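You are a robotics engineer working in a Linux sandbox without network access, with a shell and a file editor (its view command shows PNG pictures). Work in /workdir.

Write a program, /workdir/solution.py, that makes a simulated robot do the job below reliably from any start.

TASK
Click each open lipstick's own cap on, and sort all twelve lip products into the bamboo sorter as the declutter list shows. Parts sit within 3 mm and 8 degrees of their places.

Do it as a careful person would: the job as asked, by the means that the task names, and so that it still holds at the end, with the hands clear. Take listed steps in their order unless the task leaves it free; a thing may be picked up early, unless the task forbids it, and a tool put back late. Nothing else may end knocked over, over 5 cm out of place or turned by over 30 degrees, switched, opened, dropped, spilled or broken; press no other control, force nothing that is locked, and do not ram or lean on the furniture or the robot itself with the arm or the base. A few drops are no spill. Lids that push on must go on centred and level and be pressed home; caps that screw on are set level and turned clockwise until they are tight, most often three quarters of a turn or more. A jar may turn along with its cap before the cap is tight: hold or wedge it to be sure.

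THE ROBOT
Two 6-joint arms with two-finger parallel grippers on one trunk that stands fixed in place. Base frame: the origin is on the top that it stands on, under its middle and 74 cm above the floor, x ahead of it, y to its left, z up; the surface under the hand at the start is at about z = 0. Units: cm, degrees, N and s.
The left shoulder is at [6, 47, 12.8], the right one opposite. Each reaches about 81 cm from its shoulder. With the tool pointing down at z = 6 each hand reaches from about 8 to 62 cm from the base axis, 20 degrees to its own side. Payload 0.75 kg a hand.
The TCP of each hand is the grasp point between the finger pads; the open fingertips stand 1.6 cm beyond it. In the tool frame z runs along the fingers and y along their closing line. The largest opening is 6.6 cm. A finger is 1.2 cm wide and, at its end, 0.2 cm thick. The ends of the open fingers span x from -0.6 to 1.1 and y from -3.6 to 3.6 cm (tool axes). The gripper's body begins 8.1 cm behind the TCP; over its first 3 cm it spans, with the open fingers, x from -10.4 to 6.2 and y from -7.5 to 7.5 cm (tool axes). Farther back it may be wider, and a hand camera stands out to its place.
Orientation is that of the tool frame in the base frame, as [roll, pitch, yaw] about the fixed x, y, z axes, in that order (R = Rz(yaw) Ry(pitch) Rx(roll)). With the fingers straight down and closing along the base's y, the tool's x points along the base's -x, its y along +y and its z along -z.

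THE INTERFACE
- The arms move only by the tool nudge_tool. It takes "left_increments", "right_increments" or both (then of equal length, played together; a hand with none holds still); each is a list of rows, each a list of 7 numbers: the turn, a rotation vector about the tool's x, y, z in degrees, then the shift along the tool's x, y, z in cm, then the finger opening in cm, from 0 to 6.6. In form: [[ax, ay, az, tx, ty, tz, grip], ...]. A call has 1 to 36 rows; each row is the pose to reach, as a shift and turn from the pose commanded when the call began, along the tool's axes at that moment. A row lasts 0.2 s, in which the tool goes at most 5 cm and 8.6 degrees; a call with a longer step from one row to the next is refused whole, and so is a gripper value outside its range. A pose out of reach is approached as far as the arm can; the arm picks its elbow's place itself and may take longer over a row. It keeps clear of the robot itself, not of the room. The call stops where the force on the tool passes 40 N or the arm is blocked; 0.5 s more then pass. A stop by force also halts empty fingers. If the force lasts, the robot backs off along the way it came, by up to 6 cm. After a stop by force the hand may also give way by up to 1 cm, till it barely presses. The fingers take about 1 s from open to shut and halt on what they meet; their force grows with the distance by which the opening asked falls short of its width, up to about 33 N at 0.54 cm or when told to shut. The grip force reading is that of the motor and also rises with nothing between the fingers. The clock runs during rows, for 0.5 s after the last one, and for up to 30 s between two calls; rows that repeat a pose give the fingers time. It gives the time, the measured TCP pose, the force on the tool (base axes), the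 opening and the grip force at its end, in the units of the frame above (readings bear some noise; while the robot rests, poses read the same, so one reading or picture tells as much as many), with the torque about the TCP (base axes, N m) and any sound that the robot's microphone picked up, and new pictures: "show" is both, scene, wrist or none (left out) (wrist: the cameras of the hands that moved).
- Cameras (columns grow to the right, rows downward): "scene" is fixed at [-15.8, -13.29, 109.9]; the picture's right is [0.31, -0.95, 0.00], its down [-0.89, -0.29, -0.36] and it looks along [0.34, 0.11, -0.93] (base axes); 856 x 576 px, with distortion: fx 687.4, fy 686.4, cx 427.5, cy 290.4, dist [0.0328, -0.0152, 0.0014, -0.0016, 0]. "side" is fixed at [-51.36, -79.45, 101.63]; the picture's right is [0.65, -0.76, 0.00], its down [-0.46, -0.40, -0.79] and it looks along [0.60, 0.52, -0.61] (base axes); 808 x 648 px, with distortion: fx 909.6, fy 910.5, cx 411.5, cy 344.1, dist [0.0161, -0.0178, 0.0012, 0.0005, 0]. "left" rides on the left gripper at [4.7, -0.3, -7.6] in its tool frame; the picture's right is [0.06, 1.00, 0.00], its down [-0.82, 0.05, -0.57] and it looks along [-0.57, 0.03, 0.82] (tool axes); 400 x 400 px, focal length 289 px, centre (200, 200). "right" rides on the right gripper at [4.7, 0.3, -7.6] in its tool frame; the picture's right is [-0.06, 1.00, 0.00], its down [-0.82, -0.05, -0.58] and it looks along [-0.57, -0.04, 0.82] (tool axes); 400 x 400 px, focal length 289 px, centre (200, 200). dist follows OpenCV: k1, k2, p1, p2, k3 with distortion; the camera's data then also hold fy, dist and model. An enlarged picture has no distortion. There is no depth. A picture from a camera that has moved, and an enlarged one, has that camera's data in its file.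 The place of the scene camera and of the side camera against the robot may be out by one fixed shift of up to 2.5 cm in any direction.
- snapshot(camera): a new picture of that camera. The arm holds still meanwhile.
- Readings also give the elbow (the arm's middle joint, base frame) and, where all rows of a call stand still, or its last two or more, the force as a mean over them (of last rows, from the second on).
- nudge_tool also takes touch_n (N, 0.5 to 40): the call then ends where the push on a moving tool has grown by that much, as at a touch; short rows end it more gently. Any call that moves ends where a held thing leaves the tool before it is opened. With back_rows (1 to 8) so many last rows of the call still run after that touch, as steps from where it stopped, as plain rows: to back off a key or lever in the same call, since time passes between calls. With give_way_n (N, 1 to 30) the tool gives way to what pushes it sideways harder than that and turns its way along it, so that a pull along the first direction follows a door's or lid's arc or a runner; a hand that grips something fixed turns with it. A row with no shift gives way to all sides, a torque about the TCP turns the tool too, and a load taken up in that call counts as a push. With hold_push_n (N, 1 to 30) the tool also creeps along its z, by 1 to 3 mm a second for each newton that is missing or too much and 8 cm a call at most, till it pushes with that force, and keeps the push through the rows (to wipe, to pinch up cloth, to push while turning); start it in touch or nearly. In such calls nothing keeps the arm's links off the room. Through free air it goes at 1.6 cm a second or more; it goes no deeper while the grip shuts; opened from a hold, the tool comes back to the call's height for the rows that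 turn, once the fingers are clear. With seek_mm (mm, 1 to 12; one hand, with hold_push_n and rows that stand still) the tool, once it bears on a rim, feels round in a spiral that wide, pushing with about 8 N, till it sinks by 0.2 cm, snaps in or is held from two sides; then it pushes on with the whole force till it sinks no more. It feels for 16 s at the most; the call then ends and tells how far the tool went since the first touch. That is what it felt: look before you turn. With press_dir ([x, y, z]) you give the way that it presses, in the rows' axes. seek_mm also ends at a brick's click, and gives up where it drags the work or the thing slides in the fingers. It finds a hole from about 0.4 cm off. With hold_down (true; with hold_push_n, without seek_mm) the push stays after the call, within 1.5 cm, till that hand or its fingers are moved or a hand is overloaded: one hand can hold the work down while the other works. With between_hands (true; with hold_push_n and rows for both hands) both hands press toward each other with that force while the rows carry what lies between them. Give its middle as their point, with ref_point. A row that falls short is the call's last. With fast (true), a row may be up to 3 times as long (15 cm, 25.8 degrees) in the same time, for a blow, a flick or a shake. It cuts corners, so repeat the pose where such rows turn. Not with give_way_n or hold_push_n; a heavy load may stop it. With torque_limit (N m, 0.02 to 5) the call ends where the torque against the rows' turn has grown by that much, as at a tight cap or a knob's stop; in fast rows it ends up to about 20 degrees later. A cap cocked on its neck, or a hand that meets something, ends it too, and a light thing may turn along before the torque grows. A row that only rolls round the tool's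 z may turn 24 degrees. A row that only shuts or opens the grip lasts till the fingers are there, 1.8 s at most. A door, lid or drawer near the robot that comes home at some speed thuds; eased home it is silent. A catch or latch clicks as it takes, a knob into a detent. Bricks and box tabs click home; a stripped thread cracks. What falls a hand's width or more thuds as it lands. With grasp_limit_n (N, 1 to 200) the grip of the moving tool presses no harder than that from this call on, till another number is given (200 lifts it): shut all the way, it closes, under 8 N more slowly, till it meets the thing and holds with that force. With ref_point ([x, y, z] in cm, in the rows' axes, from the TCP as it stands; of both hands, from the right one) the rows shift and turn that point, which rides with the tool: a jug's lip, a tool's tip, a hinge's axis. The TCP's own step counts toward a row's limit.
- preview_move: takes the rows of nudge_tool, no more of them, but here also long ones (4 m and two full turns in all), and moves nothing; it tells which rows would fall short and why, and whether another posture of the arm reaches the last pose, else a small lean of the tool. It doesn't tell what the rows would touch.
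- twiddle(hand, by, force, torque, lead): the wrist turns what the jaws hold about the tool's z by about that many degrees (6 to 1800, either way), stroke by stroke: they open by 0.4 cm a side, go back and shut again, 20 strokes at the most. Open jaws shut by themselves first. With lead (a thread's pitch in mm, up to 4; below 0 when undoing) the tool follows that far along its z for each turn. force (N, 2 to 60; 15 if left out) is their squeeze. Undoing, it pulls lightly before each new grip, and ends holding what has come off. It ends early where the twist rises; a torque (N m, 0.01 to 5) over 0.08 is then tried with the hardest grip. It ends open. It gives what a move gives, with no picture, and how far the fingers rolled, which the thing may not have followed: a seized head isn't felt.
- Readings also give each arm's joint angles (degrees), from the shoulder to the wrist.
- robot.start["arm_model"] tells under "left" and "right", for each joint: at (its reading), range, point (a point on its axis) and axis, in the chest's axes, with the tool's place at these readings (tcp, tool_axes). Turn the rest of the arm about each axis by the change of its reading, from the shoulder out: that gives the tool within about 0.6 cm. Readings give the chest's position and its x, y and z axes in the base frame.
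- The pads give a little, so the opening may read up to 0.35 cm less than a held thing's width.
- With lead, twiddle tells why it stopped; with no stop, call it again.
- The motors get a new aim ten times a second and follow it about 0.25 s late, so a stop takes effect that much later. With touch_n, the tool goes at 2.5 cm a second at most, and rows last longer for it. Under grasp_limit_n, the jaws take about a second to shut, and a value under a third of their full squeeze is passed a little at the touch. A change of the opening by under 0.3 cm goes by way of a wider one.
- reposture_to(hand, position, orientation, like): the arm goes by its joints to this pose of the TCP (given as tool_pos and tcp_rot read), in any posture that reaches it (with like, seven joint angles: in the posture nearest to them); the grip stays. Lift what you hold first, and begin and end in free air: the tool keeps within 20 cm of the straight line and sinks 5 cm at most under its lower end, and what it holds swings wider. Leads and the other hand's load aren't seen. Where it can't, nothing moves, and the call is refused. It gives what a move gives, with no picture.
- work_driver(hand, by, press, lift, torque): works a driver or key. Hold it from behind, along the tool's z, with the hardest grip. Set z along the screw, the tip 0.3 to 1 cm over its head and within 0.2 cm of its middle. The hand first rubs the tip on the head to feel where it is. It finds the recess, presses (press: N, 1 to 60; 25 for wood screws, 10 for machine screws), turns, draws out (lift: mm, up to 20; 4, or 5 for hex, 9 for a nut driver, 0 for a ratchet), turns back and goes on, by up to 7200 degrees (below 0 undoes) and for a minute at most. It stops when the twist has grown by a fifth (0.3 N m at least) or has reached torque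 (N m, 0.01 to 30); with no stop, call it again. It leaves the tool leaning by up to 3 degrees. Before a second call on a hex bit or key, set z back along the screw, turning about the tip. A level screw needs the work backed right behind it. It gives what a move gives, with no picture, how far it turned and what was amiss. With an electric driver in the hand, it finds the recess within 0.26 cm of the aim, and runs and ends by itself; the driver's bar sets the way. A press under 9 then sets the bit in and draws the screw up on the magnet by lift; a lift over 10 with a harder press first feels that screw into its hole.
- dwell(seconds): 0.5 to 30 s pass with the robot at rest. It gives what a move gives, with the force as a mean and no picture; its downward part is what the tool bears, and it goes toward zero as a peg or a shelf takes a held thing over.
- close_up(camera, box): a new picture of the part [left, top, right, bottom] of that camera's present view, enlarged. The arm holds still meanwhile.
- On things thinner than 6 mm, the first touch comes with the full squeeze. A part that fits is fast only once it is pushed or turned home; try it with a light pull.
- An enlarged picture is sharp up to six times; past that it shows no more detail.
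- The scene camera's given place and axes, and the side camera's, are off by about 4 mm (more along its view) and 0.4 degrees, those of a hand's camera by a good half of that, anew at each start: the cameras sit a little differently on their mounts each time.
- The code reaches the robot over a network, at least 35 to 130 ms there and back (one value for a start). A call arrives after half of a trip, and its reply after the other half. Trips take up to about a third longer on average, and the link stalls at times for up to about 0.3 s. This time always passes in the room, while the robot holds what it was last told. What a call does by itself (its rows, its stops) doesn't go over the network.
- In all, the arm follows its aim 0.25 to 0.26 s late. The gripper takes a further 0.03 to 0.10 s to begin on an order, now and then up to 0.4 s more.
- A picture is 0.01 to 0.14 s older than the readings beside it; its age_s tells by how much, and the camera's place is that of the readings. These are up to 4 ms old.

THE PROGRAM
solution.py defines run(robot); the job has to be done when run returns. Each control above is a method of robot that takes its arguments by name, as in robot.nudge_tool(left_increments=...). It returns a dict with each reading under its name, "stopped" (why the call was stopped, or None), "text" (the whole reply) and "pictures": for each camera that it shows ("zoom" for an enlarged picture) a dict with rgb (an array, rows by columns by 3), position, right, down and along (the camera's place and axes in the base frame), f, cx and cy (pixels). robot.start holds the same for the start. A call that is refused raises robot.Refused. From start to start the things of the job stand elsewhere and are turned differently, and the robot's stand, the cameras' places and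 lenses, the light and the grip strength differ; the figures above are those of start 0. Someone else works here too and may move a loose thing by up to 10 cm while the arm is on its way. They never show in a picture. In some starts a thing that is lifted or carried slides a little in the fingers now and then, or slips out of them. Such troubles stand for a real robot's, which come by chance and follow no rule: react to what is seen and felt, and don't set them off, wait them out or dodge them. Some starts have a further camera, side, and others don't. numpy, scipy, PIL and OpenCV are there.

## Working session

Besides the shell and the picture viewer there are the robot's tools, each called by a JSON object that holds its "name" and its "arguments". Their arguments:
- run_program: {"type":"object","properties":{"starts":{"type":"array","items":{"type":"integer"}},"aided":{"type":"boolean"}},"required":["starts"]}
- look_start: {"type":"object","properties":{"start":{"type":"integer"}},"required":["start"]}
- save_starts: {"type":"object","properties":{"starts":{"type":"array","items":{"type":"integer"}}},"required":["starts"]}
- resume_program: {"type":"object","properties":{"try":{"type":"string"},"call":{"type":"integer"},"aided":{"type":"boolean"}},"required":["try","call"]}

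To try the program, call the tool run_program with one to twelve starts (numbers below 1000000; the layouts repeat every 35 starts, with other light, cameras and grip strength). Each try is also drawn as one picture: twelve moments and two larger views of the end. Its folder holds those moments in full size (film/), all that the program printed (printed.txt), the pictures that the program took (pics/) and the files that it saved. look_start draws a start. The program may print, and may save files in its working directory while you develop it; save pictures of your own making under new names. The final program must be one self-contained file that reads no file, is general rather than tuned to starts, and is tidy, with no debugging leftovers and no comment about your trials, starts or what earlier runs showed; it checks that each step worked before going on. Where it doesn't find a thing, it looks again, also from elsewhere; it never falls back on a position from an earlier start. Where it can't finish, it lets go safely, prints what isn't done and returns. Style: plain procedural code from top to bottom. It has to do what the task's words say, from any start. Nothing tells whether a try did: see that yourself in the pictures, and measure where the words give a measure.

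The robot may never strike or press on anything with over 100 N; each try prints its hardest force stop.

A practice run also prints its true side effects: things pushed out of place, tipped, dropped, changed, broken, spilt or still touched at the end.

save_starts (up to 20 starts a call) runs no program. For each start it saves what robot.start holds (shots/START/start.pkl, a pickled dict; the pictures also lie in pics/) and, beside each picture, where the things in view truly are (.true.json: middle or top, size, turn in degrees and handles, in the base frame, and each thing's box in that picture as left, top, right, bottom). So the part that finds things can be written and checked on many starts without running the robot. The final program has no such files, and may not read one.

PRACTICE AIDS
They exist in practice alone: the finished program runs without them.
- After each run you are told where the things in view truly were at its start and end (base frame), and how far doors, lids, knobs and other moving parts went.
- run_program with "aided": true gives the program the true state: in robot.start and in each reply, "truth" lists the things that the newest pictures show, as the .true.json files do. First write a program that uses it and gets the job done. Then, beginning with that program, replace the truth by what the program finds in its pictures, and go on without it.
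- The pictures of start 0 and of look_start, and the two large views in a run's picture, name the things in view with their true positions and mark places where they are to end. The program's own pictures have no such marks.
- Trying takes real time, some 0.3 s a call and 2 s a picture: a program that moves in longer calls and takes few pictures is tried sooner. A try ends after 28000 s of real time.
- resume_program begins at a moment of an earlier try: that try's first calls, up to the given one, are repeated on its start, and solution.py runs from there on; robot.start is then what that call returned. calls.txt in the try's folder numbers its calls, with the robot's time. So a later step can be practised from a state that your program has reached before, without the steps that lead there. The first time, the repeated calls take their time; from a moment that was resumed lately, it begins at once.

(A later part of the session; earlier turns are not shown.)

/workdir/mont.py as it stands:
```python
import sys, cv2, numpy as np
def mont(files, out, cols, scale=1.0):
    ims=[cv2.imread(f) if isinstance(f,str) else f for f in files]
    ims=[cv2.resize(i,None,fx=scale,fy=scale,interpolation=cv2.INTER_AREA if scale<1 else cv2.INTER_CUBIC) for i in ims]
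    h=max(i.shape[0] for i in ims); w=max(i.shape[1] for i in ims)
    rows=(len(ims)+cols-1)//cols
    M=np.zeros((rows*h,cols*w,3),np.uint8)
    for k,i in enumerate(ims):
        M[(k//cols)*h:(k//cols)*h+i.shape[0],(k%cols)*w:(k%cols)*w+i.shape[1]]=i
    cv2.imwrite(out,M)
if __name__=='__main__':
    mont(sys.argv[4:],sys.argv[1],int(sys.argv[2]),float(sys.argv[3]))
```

```bash
cd /workdir && cat src/60_planning.py
```

```text
# ---------------------------------------------------------------------------
# Planning: where the hands fit and what the arms reach
# ---------------------------------------------------------------------------

GRIP = np.array([0.35, 0.0, 1.0])  # the tool's point that is set on a thing's axis
GRIP_DEPTH = {'open slim': 5.0, 'open wide': 1.9, 'slim cap': 0.9, 'wide cap': 0.9,  # below the thing's top
              'slim': 1.8, 'wide': 1.5, 'pot': 0.45, 'gloss': 0.2}
FINGER = np.array([[1.6, -0.3, 0.95, 0, 0.3], [-1, -1.3, 1.45, 0.25, 1.35],  # z, then the limits in x and outward
                   [-4.5, -3, 2.8, 0.6, 2.8], [-7.2, -3, 2.8, 0.6, 2.8]])
TILTS = {0: 0, 12: 0.3, 22: 1.0, 30: 2.0, 37: 3.5, -12: 1.0, -24: 3.0}  # and what each costs
STANDING_UP_TILTS = {62: 0, 56: 0.5, 68: 0.5}
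LYING_TILTS = {90: 0, -90: 0, 102: 0.5, -78: 0.5, 78: 1.0, -102: 1.0, 114: 2.0, -66: 2.0}
STOPOVER_COST = 4.5
SORTING_ORDER = ('gloss', 'pot', 'wide', 'slim')
PATIENCE = 6  # setbacks with one thing
TRAVEL_HEIGHT = 11.0
ARM_FOOT = (10.0, 7.6)  # radius and height
LONGEST_SPAN = 59.2  # from shoulder to wrist


def shell(low, high, step):
    """Points on the faces of a box."""
    axes = [np.linspace(a, b, 2 + int((b - a) / step)) for a, b in zip(low, high)]
    grid = np.stack(np.meshgrid(*axes), -1).reshape(-1, 3)
    return grid[((grid == low) | (grid == high)).any(1)]


HAND_BODY = np.vstack([shell((-2.2, -7.8, -10), (2.2, 7.8, -7.2), 1.5), shell((3.3, -1.4, -9.3), (6.4, 1.4, -6.6), 1.5),
                       shell((-12.3, -2.5, -13.7), (-6, 2.5, -9), 2), shell((-4, -4, -23), (4, 4, -10), 3)])


def finger_section(z, opening):
    x0, x1, y0, y1 = (np.interp(-z, -FINGER[:, 0], FINGER[:, i]) for i in range(1, 5))
    return [(x, opening / 2 + y, z) for x in np.linspace(x0, x1, 4) for y in (y0, y1)]


@functools.cache
def hand_points(opening):
    """Points on the gripper, in the tool's frame."""
    finger = np.vstack([finger_section(z, opening) for z in np.arange(1.6, -7.2, -0.7)])
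    return np.vstack([finger, finger * [1, -1, 1], HAND_BODY])


def loaded_hand(side):
    """Points on the gripper and on what it holds."""
    points, held = hand_points(round(W['width'][side], 1)), W['held'][side]
    return np.vstack([points, bounds(held['shape'], held['in_hand'])]) if held else points


def segment_distance(points, a, b):
    along = np.clip((points - a) @ (b - a) / ((b - a) @ (b - a)), 0, 1)
    return norm(points - a - along[:, None] * (b - a), axis=1)


def room_to_furniture(side, T, points):
    """The least distance from the arm, and from these points on its hand at T, to walls, list, pole and robot."""
    q = joints_for(side, T)
    elbow, wrist, _ = arm_points(side, inverse(side, T))
    where = np.vstack([carry(T, points), np.linspace(elbow, wrist, 6)])
    walls = (TABLE[0] + TABLE[1] - carry(inv(W['table']), where)[:, :2]).min(1)
    board = box_distance(carry(inv(W['list'] @ SHEET), where) - [14.85, 0, -0.3], [15.2, 21.3, 0.5])
    gaps = np.min([walls, board, segment_distance(where, np.zeros(3), np.array([-18, 0, 45])) - 5.5], 0)
    x, y, z = (carry(forward(side, q), points) - SHOULDER[side] * [1, 1, 0]).T  # the robot keeps clear of itself as it reads
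    return min(gaps[:-6].min(), gaps[-6:].min() - 4.5, overshoot(np.hypot(x, y) - ARM_FOOT[0], z - ARM_FOOT[1]).min(),
               segment_distance(where[:-6], SHOULDER[side], elbow).min() - 4)


def room_to_things(points, spared=()):
    """The least distance from points to the things on the table."""
    least, points = 9.0, points[points[:, 2] < TRAVEL_HEIGHT + 1]
    for thing in W['things']:
        if thing['pose'] is not None and all(thing['name'] != other['name'] for other in spared):
            near = points[(np.abs(points - middle(thing['shape'], thing['pose'])) < 6.5).all(1)]
            if len(near):
                least = min(least, distance(thing['shape'], carry(inv(thing['pose']), near)).min())
    return least


def room_to_ground(points):
    """The least distance from points to the table and the fixtures that lie on it."""
    gaps, points = [points[:, 2].min()], points[points[:, 2] < max(6, points[:, 2].min() + 1)]
    for name, top in (('sorter', SORTER_TOP), ('rack', RACK_TOP)):
        gaps.append(box_distance(carry(inv(W[name]), points), [*FOOTPRINT[name], top]).min())
    x, y, z = np.abs(carry(inv(W['tray']), points)).T
    rim = np.maximum(x - FOOTPRINT['tray'][0], y - FOOTPRINT['tray'][1])
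    gaps += [overshoot(np.abs(rim + 0.3) - 0.45, z - TRAY_RIM).min(), overshoot(rim, z - TRAY_FLOOR).min()]
    gaps += [overshoot(norm(points[:, :2] - SHOULDER[side][:2], axis=1) - 11, z - 1).min() for side in SIDES]
    return min(gaps)


def strain(side, T):
    """How awkward a tool pose is for the arm; infinite if it is out of reach."""
    wrist = T[:3, 3] - HAND * T[:3, 2] - SHOULDER[side]
    span, reach = norm(wrist), norm(wrist[:2])
    if span > LONGEST_SPAN or reach < 12:
        return np.inf
    waist, shoulder, elbow, roll, pitch, spin = inverse(side, T) / DEG - W['calibration'][side][:6]
    if not (abs(waist) < 120 and -95 < shoulder < 64 and 8 < elbow < 170 and abs(roll) < 105 and 20 < pitch < 121 and abs(spin) < 165):
        return np.inf
    return (max(0, span - 50) / 8) ** 2 + (roll / 70) ** 2 + (spin / 140) ** 2 + (max(0, 20 - reach) / 8) ** 2


def within_reach(side, T):
    """T, drawn toward the shoulder if it is too far from it."""
    wrist = T[:3, 3] - HAND * T[:3, 2] - SHOULDER[side]
    excess = norm(wrist[:2]) - np.sqrt((LONGEST_SPAN - 0.3) ** 2 - wrist[2] ** 2)
    return shifted(T, -unit(wrist * [1, 1, 0]) * max(0, excess))


def raised(side, T, height):
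    """T, lifted till the hand and its load are that far above the table."""
    return within_reach(side, shifted(T, UP * max(0, height - carry(T, loaded_hand(side))[:, 2].min())))


def tucked(side, bearing, reach, height=23):
    return tool_pose(SHOULDER[side] * [1, 1, 0] + rz(bearing * DEG) @ [reach, 0, height], bearing, 0)


def parked(side):
    """Where the arm hides next to nothing from the scene camera."""
    return tucked(side, 0 if side == 'left' else -15, 27, 33)


def drawn_back(T, height):
    """T, raised by that much, and moved back so that the hand's camera still sees what was between the fingers."""
    lean = max(0, -T[2, 0])
    return shifted(T, height * (UP - unit(T[:3, 2] * [1, 1, 0]) * lean))


def route_room(side, stations):
    """The least clearance on the way through these poses; zero if it leaves the arm's reach."""
    least, points = 9.0, loaded_hand(side)
    for q in joint_path(side, stations)[1::2]:
        T = true_pose(side, forward(side, q))
        least = min(least, room_to_furniture(side, T, points[::2]))
    return least


def travel(side, goal):
    """Goes up, over the things, and down to the goal."""
    now = tool(side)
    bearings = [azimuth(T[:3, 3] - HAND * T[:3, 2] - SHOULDER[side]) for T in (now, goal)]
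    up, over = raised(side, now, TRAVEL_HEIGHT), raised(side, shifted(goal, 1.5 * UP), TRAVEL_HEIGHT)
    rise, fall = ([within_reach(side, T) for T in line] for line in (straight(now, up), straight(over, goal)))
    inward = [shifted(T, rz(bearing * DEG) @ [-7, 0, 3]) for T, bearing in zip((up, over), bearings)]
    detours = ([], [tucked(side, np.mean(bearings), 36)], inward, [tucked(side, bearing, 34) for bearing in bearings],
               [inward[0], *(tucked(side, bearing, 32) for bearing in bearings), inward[1]])
    best, most = None, -np.inf
    for detour in detours:
        room = route_room(side, [up, *detour, over]) if all(strain(side, T) < np.inf for T in detour) else -np.inf
        if room > most + 0.3 or best is None:
            best, most = detour, room
        if most > 1.8:
            break
    swing(side, [*rise, up, *best, over, over, *fall])


def park(side):
    if norm(tool(side)[:3, 3] - parked(side)[:3, 3]) > 3:
        travel(side, parked(side))


def holds(thing, goal):
    """The ways to hold a thing on its way to the goal, each as its cost and the tool's pose in the thing's frame."""
    shape, standing, options = thing['shape'], upright(thing['pose']), []
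    tilts = TILTS if standing else STANDING_UP_TILTS if upright(goal) else LYING_TILTS
    if shape == 'gloss':
        shifts = {(0, 0): 0, (2, 0): 1.5, (-2, 0): 1.5, (0, 0.25): 2.0, (3.3, 0): 4.0, (-3.3, 0): 4.0}
    elif standing:
        shifts = {(0, 0): 0, (0.4, 0): 2.5}
    else:
        shifts = {(0, 0): 0} if upright(goal) else {(0, 0): 0.5, (0, -1.2): 0, (0, -2.4): 0.5}
    for tilt, (across, up) in itertools.product(tilts, shifts):
        point = np.array([across, 0, HEIGHT[shape] - GRIP_DEPTH[shape] + up])
        if standing:
            point[2] += 0.6 * (np.cos(tilt * DEG) + abs(np.sin(tilt * DEG)) - 1)  # the fingertips stay as low
        else:
            point[0] = np.sign(tilt) * min(0, radius(shape) - 1.0)
        options.append((tilts[tilt] + shifts[across, up] + (1.5 if tilt < 0 and standing and 'cap' in shape else 0),
                        tool_pose(point, 0, tilt) @ pose(np.eye(3), -GRIP)))
    return sorted(options, key=lambda option: option[0])


def spun(shape, T, hold):
    """The tool poses with this hold on a thing at T; they differ by turns that leave the thing looking the same."""
    spins = (0, 180) if shape == 'gloss' or not upright(T) else range(0, 360, 12)
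    return [T @ flat(0, 0, spin) @ hold for spin in spins]


def approach_opening(shape):
    return round(2 * radius(shape) + 1.2, 1)


def crowding(side, T, opening, spared):
    """The cost of the hand's being at T and above it, from how near it comes to anything; infinite if it does not fit."""
    points = carry(T, hand_points(opening))
    if points[:, 2].min() < 0:
        return np.inf
    room = min(room_to_things(points, spared) - 0.25, room_to_ground(points[points[:, 2] > points[:, 2].min() + 0.7]) - 0.25)
    if room < 0 or room_to_ground(points) < 0:
        return np.inf
    for higher in (T, within_reach(side, shifted(T, 8 * UP)), within_reach(side, drawn_back(T, 8))):
        room = min(room, room_to_furniture(side, higher, hand_points(opening)) - 0.7)
    return np.inf if room < 0 else 4 * max(0, 1 - room / 1.2) ** 2


def best_pose(side, poses, opening, spared, headroom, budget=np.inf):
    """The cheapest of these tool poses, as (cost, pose). The arm must reach the headroom above it too."""
    best = (np.inf, None)
    for cost, i in sorted((strain(side, T), i) for i, T in enumerate(poses)):
        if cost >= min(best[0], budget):
            break
        cost = max(cost, strain(side, shifted(poses[i], headroom * UP)))
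        if cost < min(best[0], budget):
            best = cheapest(best, (cost + crowding(side, poses[i], opening, spared), poses[i]))
    return best


def cheapest(*options):
    return min(options, key=lambda option: option[0])


def best_release(side, thing, hold, goal, spared, budget=np.inf):
    return best_pose(side, spun(thing['shape'], goal, hold), approach_opening(thing['shape']) - 0.3, (thing, *spared), 5, budget)


def plan_move(thing, goal, spared=()):
    """The best way to take a thing to the goal with one arm, as (cost, side, hold, tool pose for taking it)."""
    shape, best, side = thing['shape'], (np.inf, None, None, None), holder(thing)
    if thing['pose'] is None:
        return best_release(side, thing, inv(thing['in_hand']), goal, spared)[0], side, None, None
    for (cost, hold), side in itertools.product(holds(thing, goal), SIDES):
        cost += 1.5 * sum(side == tried[0] and np.allclose(hold, tried[1]) for tried in thing['tried'])
        if cost < best[0]:
            cost += best_release(side, thing, hold, goal, spared, best[0] - cost)[0]
        if cost < best[0]:
            more, start = best_pose(side, spun(shape, thing['pose'], hold), approach_opening(shape), (thing,), 3, best[0] - cost)
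            best = cheapest(best, (cost + more, side, hold, start))
    return best


def holder(thing):
    return next((side for side in SIDES if W['held'][side] and W['held'][side]['name'] == thing['name']), None)


def lying(thing):
    """Whether a thing lies, or is held as it was picked up lying."""
    return abs(thing['in_hand'][2, 2]) < 0.7 if thing['pose'] is None else not upright(thing['pose'])


def free_spots(thing, near, size):
    """Places on the bare table with room for a thing of that radius; roomy ones and those near the given point first."""
    spots = np.stack(np.meshgrid(np.arange(8, 56, 1.5), np.arange(-44, 45, 1.5), 0), -1).reshape(-1, 3)
    gaps = [norm(spots, axis=1) - 7] + [norm(spots[:, :2] - SHOULDER[side][:2], axis=1) - 16 for side in SIDES]
    gaps += [box_distance(carry(inv(W[name]), spots), [*half, 9]) for name, half in FOOTPRINT.items()]
    gaps.append(box_distance(carry(inv(W['list']), spots) - [15, 0, 0], [20, 23, 9]))
    gaps += [distance(other['shape'], carry(inv(other['pose']), spots + UP)) - 1 for other in W['things']
             if other['name'] != thing['name'] and other['pose'] is not None]
    room = np.min(gaps, 0) - size
    costs, chosen = norm(spots[:, :2] - near, axis=1) + 5 * np.maximum(0, 3.5 - room), []
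    for spot in spots[room > 1.2][np.argsort(costs[room > 1.2])]:
        if len(chosen) < 8 and all(norm(spot - other) > 5 for other in chosen):
            chosen.append(spot)
    return chosen


def standing_places(thing):
    """Where a thing can be stood for a while, within the reach of both arms if possible."""
    near = np.array([W['sorter'][0, 3] - 13, 0])
    if thing['shape'] == 'gloss':
        return [flat(x, y, yaw) for x, y, _ in free_spots(thing, near, GLOSS[0] - 0.5)[:4] for yaw in (90, 30, -30)]
    places = [flat(x, y, 0) for x, y, _ in free_spots(thing, near, radius(thing['shape']))]
    if thing['shape'] in ('slim', 'open slim') and not lying(thing):
        return [T for T in seats('slim')[1:] if room_to_things(carry(T, [2 * UP])) > 0.3][:4] + places
    return places


def lying_places(thing):
    """Where a thing can be laid so that it points away from a shoulder, for that arm to stand it up."""
    half = HEIGHT[thing['shape']] / 2
    level = pose(ry(90 * DEG), [-half, 0, radius(thing['shape'])])
    return [flat(x, y, azimuth(np.array([x, y]) - SHOULDER[side][:2]) + turn) @ level
            for turn in (0, 35, -35) for x, y, _ in free_spots(thing, np.array([W['sorter'][0, 3] - 13, 0]), half - 0.5)[:5]
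            for side in SIDES if 30 < norm([x, y] - SHOULDER[side][:2]) < 50]


def best_stopover(thing, places, onward, budget=np.inf):
    """The best place to put a thing down, as (cost, place). onward tells the further cost for the thing once there."""
    best = (budget, None)
    for rank, place in enumerate(places):
        cost = STOPOVER_COST + 0.15 * rank + (2 if 'slim' in thing['shape'] and not sunk(place) else 0)
        if cost < best[0]:
            cost += plan_move(thing, place)[0]
        if cost < best[0]:
            cost += onward(dict(thing, pose=place))
        best = cheapest(best, (cost, place))
    return best if best[1] is not None else (np.inf, None)


def plan_aside(thing):
    return best_stopover(thing, standing_places(thing), lambda _: 0)


def plan_standing_up(thing):
    """Where to put a lying thing next, as (cost, place): on its foot if an arm can do so, or else turned round."""
    best = plan_aside(thing)
    return cheapest(best, best_stopover(thing, lying_places(thing), lambda turned: plan_aside(turned)[0], best[0] - STOPOVER_COST))


def plan_route(thing, goal, spared=()):
    """Where to put a thing next on its way to the goal, as (cost, place). The place is the goal if it can go right there."""
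    best = (plan_move(thing, goal, spared)[0] + (3 * thing['fumbles'] if holder(thing) else 0), goal)
    return cheapest(best, best_stopover(thing, standing_places(thing), lambda moved: plan_move(moved, goal, spared)[0], best[0]))


def known(thing):
    return thing['pose'] is not None or holder(thing) is not None


def lipstick_of(cap):
    return next(thing for thing in W['things'] if thing.get('cap') is cap)


def cap_seat(lipstick):
    """Where the cap is when it is on."""
    return lipstick['pose'] @ flat(0, 0, 0, CAP_SEAT[lipstick['shape']])


def is_sorted(thing):
    goal = hollow(thing['kind'], thing['section'])
    return (thing['shape'] == thing['kind'] and thing['pose'] is not None and sunk(thing['pose'])
            and norm(thing['pose'][:3, 3] - goal[:3, 3]) < 0.6)


def plan_step(thing):
    """What to do with a thing next, as (cost, place, the lipstick that it is to go on there)."""
    if lying(thing):
        return *plan_standing_up(thing), None
    if thing['shape'] == thing['kind']:
        return *plan_route(thing, hollow(thing['kind'], thing['section'])), None
    lipstick = lipstick_of(thing) if 'cap' in thing['shape'] else None
    if lipstick is None or lipstick['pose'] is None or lying(lipstick):
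        return np.inf, None, None
    seat = cap_seat(lipstick)
    cost, place = plan_route(thing, seat, (lipstick,))
    return cost, place, lipstick if place is seat else None


def choose_among(things):
    """The first easy step for one of these things, or else the easiest, as (cost, place, lipstick, thing)."""
    best = (np.inf, None, None, None)
    for thing in things:
        cost, place, lipstick = plan_step(thing)
        best = cheapest(best, (cost + 2 * thing['setbacks'], place, lipstick, thing))
        if best[0] < 7:
            break
    return best


def choose_clearing(stuck):
    """A step that moves something away from a thing that no hand gets at."""
    def gap(other):
        return min(norm(other['pose'][:2, 3] - thing['pose'][:2, 3]) for thing in stuck)

    loose = [other for other in W['things'] if other['pose'] is not None and not (other['cleared'] or is_sorted(other))]
    for other in sorted(loose, key=gap) if stuck else ():
        cost, place = plan_aside(other) if gap(other) < 13 and not lying(other) else (np.inf, None)
        if cost < np.inf:
            other['cleared'] = True
            return cost, place, None, other
    return np.inf, None, None, None


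def choose_step():
    """The next step, as (place, lipstick, thing): first what is in hand, then all caps, then the sorting."""
    for thing in filter(None, W['held'].values()):
        cost, place, lipstick = plan_step(thing)
        return (place, lipstick, thing) if cost < np.inf and thing['setbacks'] < PATIENCE else (plan_aside(thing)[1], None, thing)
    pending = [thing for thing in W['things'] if known(thing) and not is_sorted(thing) and thing['setbacks'] < PATIENCE]
    uncapped = [thing for thing in pending if thing['shape'] != thing['kind']]
    products = [thing for kind in SORTING_ORDER for thing in pending if thing['shape'] == kind]
    for things in (uncapped, products):
        best = choose_among(things)
        if best[0] == np.inf:
            best = choose_clearing(things)
        if best[0] < np.inf:
            return best[1:]
    return None, None, None
```

```bash
cd /workdir && cat src/70_handling.py exp.py dm.py
```

```text
# ---------------------------------------------------------------------------
# Taking, setting down and capping
# ---------------------------------------------------------------------------

GRIP_FORCE = 22


def trace(*words):
    pass


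def look_at(side, points=None):
    """A hand's picture, round these points if there are any, in which what the hand holds is masked."""
    view, held = hand_view(side, points), W['held'][side]
    if held:
        hide(view, casing(held['shape'], view['tool'] @ held['in_hand'], 0.08))
    return view


def casing(shape, T, margin):
    """Points round a thing whose hull just covers it."""
    if shape == 'gloss':
        return bounds(shape, T, margin)
    return carry(T, np.vstack([circle([0, 0, z], radius(shape) + margin, 16)[:, :3] for z in (-margin, HEIGHT[shape] + margin)]))


def locate(side, thing, span):
    """Finds a thing anew with the hand's camera, within span of where it should be.

    With a wide span its colour must prove it; with a narrow one, just after it was seen or held, its outline will do.
    """
    shape, T = thing['shape'], thing['pose']
    view = look_at(side, bounds(shape, T, span + 0.8))
    prepare_search(view)
    steps = np.linspace(-span, span, 21 if span > 1 else 9)
    shifts = np.stack(np.meshgrid(steps, steps, 0), -1).reshape(-1, 3)
    centre = middle(shape, T)
    yaws = (0, -5, 5, 180, 175, 185) if shape == 'gloss' else (0,) if upright(T) else (0, -8, 8, -16, 16)
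    starts = []
    for yaw in yaws:
        turned = pose(rz(yaw * DEG), centre) @ pose(np.eye(3), -centre) @ T
        scores = likeness(view, thing, turned, shifts) * (1 - 0.1 * (norm(shifts, axis=1) / span) ** 2)
        starts.append((scores.max(), shifted(turned, shifts[scores.argmax()])))
    fits = [fit_thing(view, shape, start, 0.15) for start in [T] + [start for _, start in sorted(starts, key=lambda item: -item[0])[:3]]]
    score, share, T = max(((likeness(view, thing, T)[0], share, T) for T, share in fits), key=lambda fit: fit[0] + fit[1])
    trace('locate', thing, view, T, score, share)
    if not (score > FAINT and share > 0.4 or span < 1 and share > 0.52):
        forget(thing)
        raise Setback(f"{thing['name']} is not where it was")
    thing['pose'] = T


def forget(thing):
    thing['refuted'].append(thing['pose'][:3, 3])
    thing['pose'] = None


def sight_held(side):
    """Finds how the thing sits in the fingers. It may have slid or swung in them."""
    thing = W['held'][side]
    shape = thing['shape']
    if not gripping(side):
        raise Setback(f"{thing['name']} is not in the fingers")
    view = hand_view(side, bounds(shape, tool(side) @ thing['in_hand'], 0.7))
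    prepare_search(view)
    frame, spread = view['tool'] @ pose(np.eye(3), GRIP), [0.7, 4, 0.7, 0.2, 0.06, 0.2]
    T, share = fit_shape(view, shape, view['tool'] @ thing['in_hand'], frame, spread, 0.2)
    if share < 0.7:
        steps = np.arange(-1.5, 1.6, 0.15)
        shifts = np.stack(np.meshgrid(steps, 0, steps), -1).reshape(-1, 3) @ frame[:3, :3].T
        starts = []
        for angle in range(-28, 29, 7):
            swung = frame @ twist([0, angle, 0, 0, 0, 0]) @ inv(frame) @ view['tool'] @ thing['in_hand']
            scores = likeness(view, thing, swung, shifts)
            starts.append((scores.max(), shifted(swung, shifts[scores.argmax()])))
        fits = [fit_shape(view, shape, start, frame, spread, 0.2) for _, start in sorted(starts, key=lambda item: -item[0])[:3]]
        T, share = max([(T, share + 0.05)] + fits, key=lambda fit: fit[1])
    trace('held', thing, view, T, likeness(view, thing, T)[0], share)
    if share < 0.35:
        raise Setback(f"{thing['name']} cannot be made out in the fingers")
    thing['in_hand'] = inv(view['tool']) @ T


def nearest_pose(side, poses):
    return max(poses, key=lambda T: np.trace(T[:3, :3].T @ tool(side)[:3, :3]))


def take(side, thing, hold, start):
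    """Picks a thing up with the planned hold, and lifts it clear."""
    shape, opening = thing['shape'], approach_opening(thing['shape'])
    W['opening'][side] = opening
    travel(side, within_reach(side, drawn_back(start, TRAVEL_HEIGHT + 1 - start[2, 3])))
    above = GRIP_DEPTH[shape] + 1.5 if upright(thing['pose']) else 2.6
    locate(side, thing, 1.4)
    goal = nearest_pose(side, spun(shape, thing['pose'], hold))
    if crowding(side, goal, opening - 0.2, (thing,)) == np.inf:
        raise Setback(f"the hand does not fit round {thing['name']} as planned")
    swing(side, [within_reach(side, T) for T in straight(tool(side), shifted(goal, (above + 0.5) * UP))])
    locate(side, thing, 0.5)
    target = carry(nearest_pose(side, spun(shape, thing['pose'], hold)), GRIP)
    if not close_in(side, GRIP, target + above * UP, 0.12):
        raise Setback(f"the {side} hand does not get to {thing['name']}")
    for _ in range(2):
        if offset_from(side, GRIP, target)[2] < -0.15:
            sink(side, GRIP, target, -offset_from(side, GRIP, target)[2])
    trace('grip', offset_from(side, GRIP, target), untwist(inv(goal) @ tool(side))[:3])
    if norm(offset_from(side, GRIP, target)) > 0.45:
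        raise Setback(f"the {side} hand does not get down to {thing['name']}")
    set_opening(side, 0, grasp_limit_n=GRIP_FORCE)
    trace('width', W['width'][side])
    in_hand = inv(tool(side)) @ thing['pose']
    if not -0.45 < W['width'][side] - gripped_width(shape, in_hand) < 0.3:
        set_opening(side, opening)
        raise Setback(f"the fingers did not close on {thing['name']}")
    in_hand[1, 3] -= carry(in_hand, carry(inv(in_hand), GRIP) * [shape == 'gloss', 0, 1])[1]  # the fingers centre it
    thing.update(in_hand=in_hand, pose=None, refuted=[], fumbles=0)
    W['held'][side] = thing
    lift(side, 3.0)
    sight_held(side)


def gripped_width(shape, in_hand):
    if shape == 'gloss':
        return 2 * radius(shape)
    heights, radii, _ = zip(*PROFILES[shape])
    return 2 * np.interp(carry(inv(in_hand), GRIP)[2] - 0.6, heights, radii)


def gripping(side):
    return W['width'][side] > 0.6


def carry_over(side, goal, height, spared=(), ahead=0.0):
    """Brings the held thing, turned as it is to be, to that height over its goal, or so far ahead of there."""
    thing = W['held'][side]
    cost, T = best_release(side, thing, inv(thing['in_hand']), goal, spared)
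    if cost == np.inf:
        raise Setback(f"{thing['name']} cannot be brought to its place as it is held")
    offset = height * UP - ahead * unit(T[:3, 0] * [1, 1, 0])
    travel(side, within_reach(side, shifted(T, offset)))
    for _ in range(3):
        sight_held(side)
        now = tool(side) @ thing['in_hand']
        turn = correction(thing['shape'], now, goal)
        trace('askew', turn)
        if norm(turn) < (0.8 if thing['shape'] == 'gloss' else 1.5):
            break
        T = within_reach(side, pose(twist([*turn, 0, 0, 0])[:3, :3] @ now[:3, :3], goal[:3, 3] + offset) @ inv(thing['in_hand']))
        top = within_reach(side, shifted(T, 1.5 * UP))
        swing(side, [*straight(tool(side), top), top, *straight(top, T, 0.7)])


def correction(shape, now, goal):
    """The turn, as a rotation vector in degrees, that a thing lacks to sit as at its goal."""
    if shape == 'gloss':
        return min((untwist(goal @ flat(0, 0, spin) @ inv(now))[:3] for spin in (0, 180)), key=norm)
    return np.cross(now[:3, 2], goal[:3, 2]) / DEG


def sight_hollow(side, goal):
    """The goal in the sorter or rack, as this arm sees it from here."""
    name = 'sorter' if ground(goal[:3, 3]) == SORTER_TOP else 'rack'
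    mouth = goal[:3, 3] * [1, 1, 0] + ground(goal[:3, 3]) * UP
    view = look_at(side, mouth + CORNERS * [6, 6, 0])
    for thing in W['things']:
        if thing['pose'] is not None and norm(thing['pose'][:3, 3] - mouth) < 20:
            hide(view, casing(thing['shape'], thing['pose'], 0.15))
    outline = placed(pose(np.eye(3), -mouth) @ W[name], FIXTURES[name][0](0.15))
    outline = outline[norm(outline[:, :3], axis=1) < 11]
    start = pose(np.eye(3), mouth)
    x, share, count, _ = fit_edges(view, lambda x: drawn(view, placed(start @ twist(x), outline)), [0.1, 0.1, 0.5, 0.3, 0.3, 0.05],
                                   np.geomspace(0.4 * view['scale'], 2.5, 6))
    trace('hollow', view, placed(start @ twist(x), outline), x, share, count)
    return start @ twist(x) @ inv(start) @ goal if share > 0.45 and count > 60 else goal


def line_up(side, goal, tolerance):
    """Brings the foot of the held thing to the goal, and makes sure that it has not slid meanwhile."""
    thing = W['held'][side]
    for _ in range(4):
        foot = thing['in_hand'][:3, 3]
        arrived = close_in(side, foot, goal, tolerance)
        sight_held(side)
        if arrived and norm((tool(side)[:3, :3] @ (thing['in_hand'][:3, 3] - foot)) * [1, 1, 0.25]) < tolerance:
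            trace('lined up', offset_from(side, thing['in_hand'][:3, 3], goal))
            return
    raise Setback(f"{thing['name']} cannot be lined up")


def push_down(side, goal, beyond, firmness):
    """Sinks the held thing to a little beyond the goal, till it clicks, or till the command leads it by firmness.

    Gives the height that is left.
    """
    foot, lead, clicks = W['held'][side]['in_hand'][:3, 3], 0.0, W['clicks']
    height = -offset_from(side, foot, goal)[2]
    while height + beyond > 0.07 and lead < firmness and W['clicks'] == clicks:
        depth = min(0.5, max(height + 0.03, 0.25))
        sink(side, foot, goal, depth)
        before, height = height, -offset_from(side, foot, goal)[2]
        lead = max(0.0, lead + 0.85 * depth - (before - height))
        trace('push', offset_from(side, foot, goal), lead)
    return height


def let_go(side, T):
    """Opens the fingers, notes the thing at T, and draws the hand up off it."""
    thing, W['held'][side] = W['held'][side], None
    thing['pose'] = T
    set_opening(side, approach_opening(thing['shape']) - 0.3)
    clear = drawn_back(tool(side), min(GRIP_DEPTH[thing['shape']], 2.5) + 2.2)
    swing(side, [within_reach(side, T) for T in straight(tool(side), clear, 0.8)])


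def set_down(side, goal):
    """Puts the held thing on the table or into a hollow, and checks that it stays there."""
    thing, depth = W['held'][side], max(0, ground(goal[:3, 3]) - goal[2, 3])
    carry_over(side, goal, depth + 2.2)
    for _ in range(3):
        aim = sight_hollow(side, goal) if sunk(goal) else goal
        line_up(side, aim[:3, 3] + (depth + 0.6) * UP, 0.08 if sunk(goal) else 0.3)
        if push_down(side, aim[:3, 3], 0.0, 0.4) < max(0.45 * depth, 0.35):
            let_go(side, aim)
            return locate(side, thing, 0.5 if sunk(goal) else 0.9)
        lift(side, 2.0)
        sight_held(side)
    raise Setback(f"{thing['name']} does not go into its place")


def click_on(side, lipstick):
    """Puts the held cap over its lipstick and presses it home."""
    cap, length = lipstick['cap'], HEIGHT[lipstick['shape']] - CAP_SEAT[lipstick['shape']]
    ahead = max(0, 12 * cap['in_hand'][0, 2])  # a cap held leaning toward the camera hides what is right under it
    for _ in range(3):
        carry_over(side, cap_seat(lipstick), length + 2.2, (lipstick,), ahead)
        locate(side, lipstick, 1.2)
        line_up(side, carry(cap_seat(lipstick), (length + 0.6) * UP), 0.07)
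        if ahead < 1:
            locate(side, lipstick, 0.3)
        if norm(offset_from(side, cap['in_hand'][:3, 3], cap_seat(lipstick)[:3, 3])[:2]) > 0.12:
            line_up(side, carry(cap_seat(lipstick), (length + 0.6) * UP), 0.07)
        clicks = W['clicks']
        height = push_down(side, cap_seat(lipstick)[:3, 3], 0.5, 0.7)
        if W['clicks'] > clicks and height < 0.8:
            push_down(side, cap_seat(lipstick)[:3, 3], 0.1, 0.1)
            drift = offset_from(side, cap['in_hand'][:3, 3], cap_seat(lipstick)[:3, 3])
            lipstick.update(pose=shifted(lipstick['pose'], -drift * [0.5, 0.5, 0]), shape=lipstick['kind'])
            W['things'] = [thing for thing in W['things'] if thing is not cap]
            let_go(side, None)
            return locate(side, lipstick, 0.5)
        lift(side, length + 2.0 - height)
    raise Setback(f"{cap['name']} does not click on")


def put_away(side):
    """Lowers whatever the hand holds onto a free part of the table till it touches, and lets go."""
    thing = W['held'][side]
    foot = inv(thing['in_hand'])
    releases = (best_release(side, thing, foot, place, ()) for place in standing_places(thing) + lying_places(thing))
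    T = next((T for cost, T in releases if cost < np.inf and not sunk(T @ thing['in_hand'])), None)
    if T is None:
        spot = free_spots(thing, tucked(side, 0, 25)[:2, 3], 4.0)[0]
        T = tool_pose(spot + 2 * UP, azimuth(spot - SHOULDER[side]), 0)
    travel(side, within_reach(side, shifted(T, 4 * UP)))
    push_down(side, (T @ thing['in_hand'])[:3, 3], 0.0, 0.3)
    let_go(side, None)


def do_step(place, lipstick, thing):
    """Takes a thing, unless it is in hand already, and brings it to its place or onto its lipstick."""
    if place is None:
        return put_away(holder(thing))
    plan = plan_move(thing, place, (lipstick,) if lipstick else ())
    trace('plan', thing, *plan, place)
    _, side, hold, start = plan
    try:
        park(SIDES[side == 'left'])
        if hold is not None:
            take(side, thing, hold, start)
        if lipstick:
            click_on(side, lipstick)
        else:
            set_down(side, place)
    except Setback:
        thing['setbacks'] += 1
        thing['fumbles'] += 1
        thing['tried'] += [] if hold is None else [(side, hold)]
        raise
from lib import *
import lib, pickle, time, os
np.set_printoptions(linewidth=220,suppress=True,precision=2)
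os.makedirs('d',exist_ok=True);LOG=open('log.txt','w');T0=time.time();N=[0,0];LAST={}
NAMES={('slim',0):'wine',('slim',1):'sand',('slim',2):'tangerine',('wide',0):'toffee',('wide',1):'magenta',('wide',2):'grape',('pot',0):'lemon',('pot',1):'blueberry',('pot',2):'lime',('gloss',0):'aqua',('gloss',1):'ruby',('gloss',2):'amber'}
def short(t): return NAMES[t['kind'],t['section']]+'C'*('cap' in t['shape'])
def by(n): return next(t for t in W['things'] if short(t)==n)
def log(*a): print(f'[{N[1]}|{time.time()-T0:.0f}]',*[f'{x:.2f}' if isinstance(x,(float,np.floating)) else x for x in a],file=LOG,flush=True)
def keep(v,name): pickle.dump({k:x for k,x in v.items() if k not in('log','gradients','tones','field','busy','spots')},open(name+'.pkl','wb'))
def picture(name,view,pts):
    im=view['rgb'].copy();im[view['hidden']]=im[view['hidden']]//2+[60,0,60]
    for u in project(view,pts):
        if np.abs(u).max()<9000: cv2.circle(im,(int((u[0]+.5)*16),int((u[1]+.5)*16)),11,(0,255,255),-1,cv2.LINE_AA,4)
    cv2.putText(im,f'{N[1]} {name}',(3,14),0,.5,(255,255,0));cv2.imwrite(f'd/{N[1]:04d}.jpg',im[:,:,::-1]);keep(view,f'd/{N[1]:04d}')
def trace(what,*a):
    if what in('locate','held'):
        t,view,T,score,share=a;view['T']=T;view['thing']={k:x for k,x in t.items() if k!='cap'};picture(f'{what} {short(t)} {score:.2f} {share:.2f}',view,outline_of(t['shape'],T,view['pose'][:3,3],.15)[:,:3])
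        log(what,short(t),score,share,*((T[:3,3],'moved',T[:3,3]-t['pose'][:3,3]) if what=='locate' else ('change',untwist(pose(np.eye(3),-GRIP)@inv(view['tool'])@T@inv(t['in_hand'])@pose(np.eye(3),GRIP)))))
    elif what=='hollow': picture('hollow',a[0],a[1][:,:3]);log(what,*a[2:])
    elif what=='plan':
        t,cost,side,hold,start,place=a;log('== plan',short(t),cost,side,*(() if hold is None else ('tilt',np.arctan2(hold[0,2],-hold[2,2])/DEG,'heading',azimuth(-start[:,0]),start[:3,3])),'->',place[:3,3])
    elif what in('found','checked'):
        if what=='checked': cv2.imwrite(f'd/survey{N[1]:04d}.jpg',a[0]['rgb'][:,:,::-1]);keep(a[0],f'd/survey{N[1]:04d}');a=()
        log(what,*a,*[f"{short(t)}:{t.get('score',0)*100:.0f}"+('held' if holder(t) else 'NONE' if t['pose'] is None else '' if upright(t['pose']) else 'L') for t in W['things']])
    elif what=='step': save(f's{N[1]}')
    else: log(what,*a)
lib.trace=trace
_call=lib.call
def call(name,**k):
    N[1]+=1;r=_call(name,**k);LAST.clear();LAST.update(r)
    if r.get('stopped') or r.get('heard'): log('!!',name,r.get('stopped'),r.get('heard'))
    return r
lib.call=call
def save(name='W'): pickle.dump((N[1],{k:v for k,v in W.items() if k!='robot'}),open(name+'.pkl','wb'))
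def resume(robot,path):
    N[1],w=pickle.load(open('/workdir/runs/'+path,'rb'));W.update(w);W['robot']=robot;remember(robot.start)
    W.setdefault('table',W['sorter']);W.setdefault('clicks',0)
    for t in W['things']:
        for k,v in dict(tried=[],setbacks=0,fumbles=0,cleared=False).items(): t.setdefault(k,v)
def setup(robot):
    begin(robot);v=find_fixtures();read_list(v);find_things(v,W['things'])
    log(*[f"{short(t)}:{t.get('score',0):.2f}" for t in W['things']])
    for s in SIDES: calibrate_arm(s)
    save()
import sys,glob
from mont import mont
r=glob.glob(f'runs/{int(sys.argv[1]):03d}_*')[0];fs=sorted(glob.glob(r+'/d/*.jpg'))
if len(sys.argv)>2: fs=[f for f in fs if int(sys.argv[2])<=int(f[-8:-4])<=int(sys.argv[3])]
print(len(fs));mont(fs[:20],'v/a.png',5,1)
```

```bash
cd /workdir && python3 dm.py 25 236 290; awk -F'[][|]' '$2>=235' runs/025_start0/log.txt | cut -c1-200
```

```text
16
[235|239] locate tangerine 0.76 0.71 [30.43 32.98  0.7 ] moved [-0.02 -0.05  0.  ]
[235|239] == plan aqua 3.24 right tilt 22.00 heading -31.40 [ 32.11 -28.15   3.14] -> [25.53 11.    2.2 ]
[238|254] locate aqua 0.87 0.75 [ 32.11 -28.46   0.4 ] moved [-0.05 -0.28  0.  ]
[240|258] locate aqua 0.88 0.66 [ 32.16 -28.47   0.4 ] moved [ 0.05 -0.01  0.  ]
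[243|263] grip [-0.09  0.07 -0.13] [ 0.55 -0.23  0.46]
[244|266] width 1.60
[246|270] held aqua 0.70 0.80 change [ 0.88 -0.73  0.17 -0.01 -0.01  0.02]
[248|286] held aqua 0.61 0.76 change [ 0.05 -2.99 -0.12 -0.04 -0.    0.29]
[248|286] askew [-2.4   0.04  0.03]
[250|291] held aqua 0.78 0.79 change [ 0.13  1.25 -0.08  0.13  0.    0.02]
[250|291] askew [ 2.06 -0.02 -0.01]
[252|296] held aqua 0.78 0.79 change [-0.29 -0.65  0.12  0.08 -0.01 -0.02]
[252|296] askew [ 0.02 -0.49 -0.08]
[253|297] hollow [-0.04  0.11  0.08  0.29  0.07  0.09] 0.73 262
[257|309] held aqua 0.74 0.86 change [-0.12 -0.79  0.06  0.17 -0.   -0.12]
[260|317] held aqua 0.79 0.88 change [-0.15 -0.07 -0.03  0.    0.   -0.  ]
[260|317] lined up [ 0.11 -0.03 -0.05]
[261|318] push [-0.05 -0.09 -0.95] 0.00
[262|320] push [-0.13 -0.22 -0.71] 0.18
[263|322] push [-0.16 -0.32 -0.66] 0.56
[265|325] held aqua 0.77 0.71 change [ 0.51  0.2  -0.14  0.01  0.    0.06]
[266|327] hollow [-0.04  0.11  0.08  0.28  0.07  0.09] 0.75 265
[270|338] held aqua 0.77 0.75 change [ 0.49 -0.13 -0.24 -0.02  0.01  0.05]
[270|338] lined up [ 0.18 -0.    0.07]
[271|340] push [-0.05 -0.17 -1.09] 0.19
[272|342] push [-0.11 -0.01 -0.48] 0.00
[273|344] push [-0.14 -0.05 -0.18] 0.12
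[274|345] push [-0.15 -0.08 -0.18] 0.33
[275|348] push [-0.17 -0.11 -0.16] 0.53
[278|353] locate aqua 0.84 0.56 [25.82 11.24  2.29] moved [ 0.    0.17 -0.  ]
[278|353] == plan ruby 0.36 right tilt 0.00 heading 88.29 [ 43.32 -34.42   2.5 ] -> [25.53 -1.8   2.2 ]
[280|360] locate ruby 0.87 0.66 [ 43.06 -34.92  -0.  ] moved [-0.25 -0.14 -0.  ]
[282|364] locate ruby 0.83 0.71 [ 43.08 -34.96   0.  ] moved [ 0.03 -0.05  0.  ]
[285|369] grip [-0.06 -0.03 -0.08] [-0.49  0.12  0.54]
[286|370] width 1.62
[288|374] held ruby 0.76 0.73 change [ 0.26  2.92  0.73 -0.02 -0.01 -0.12]
```

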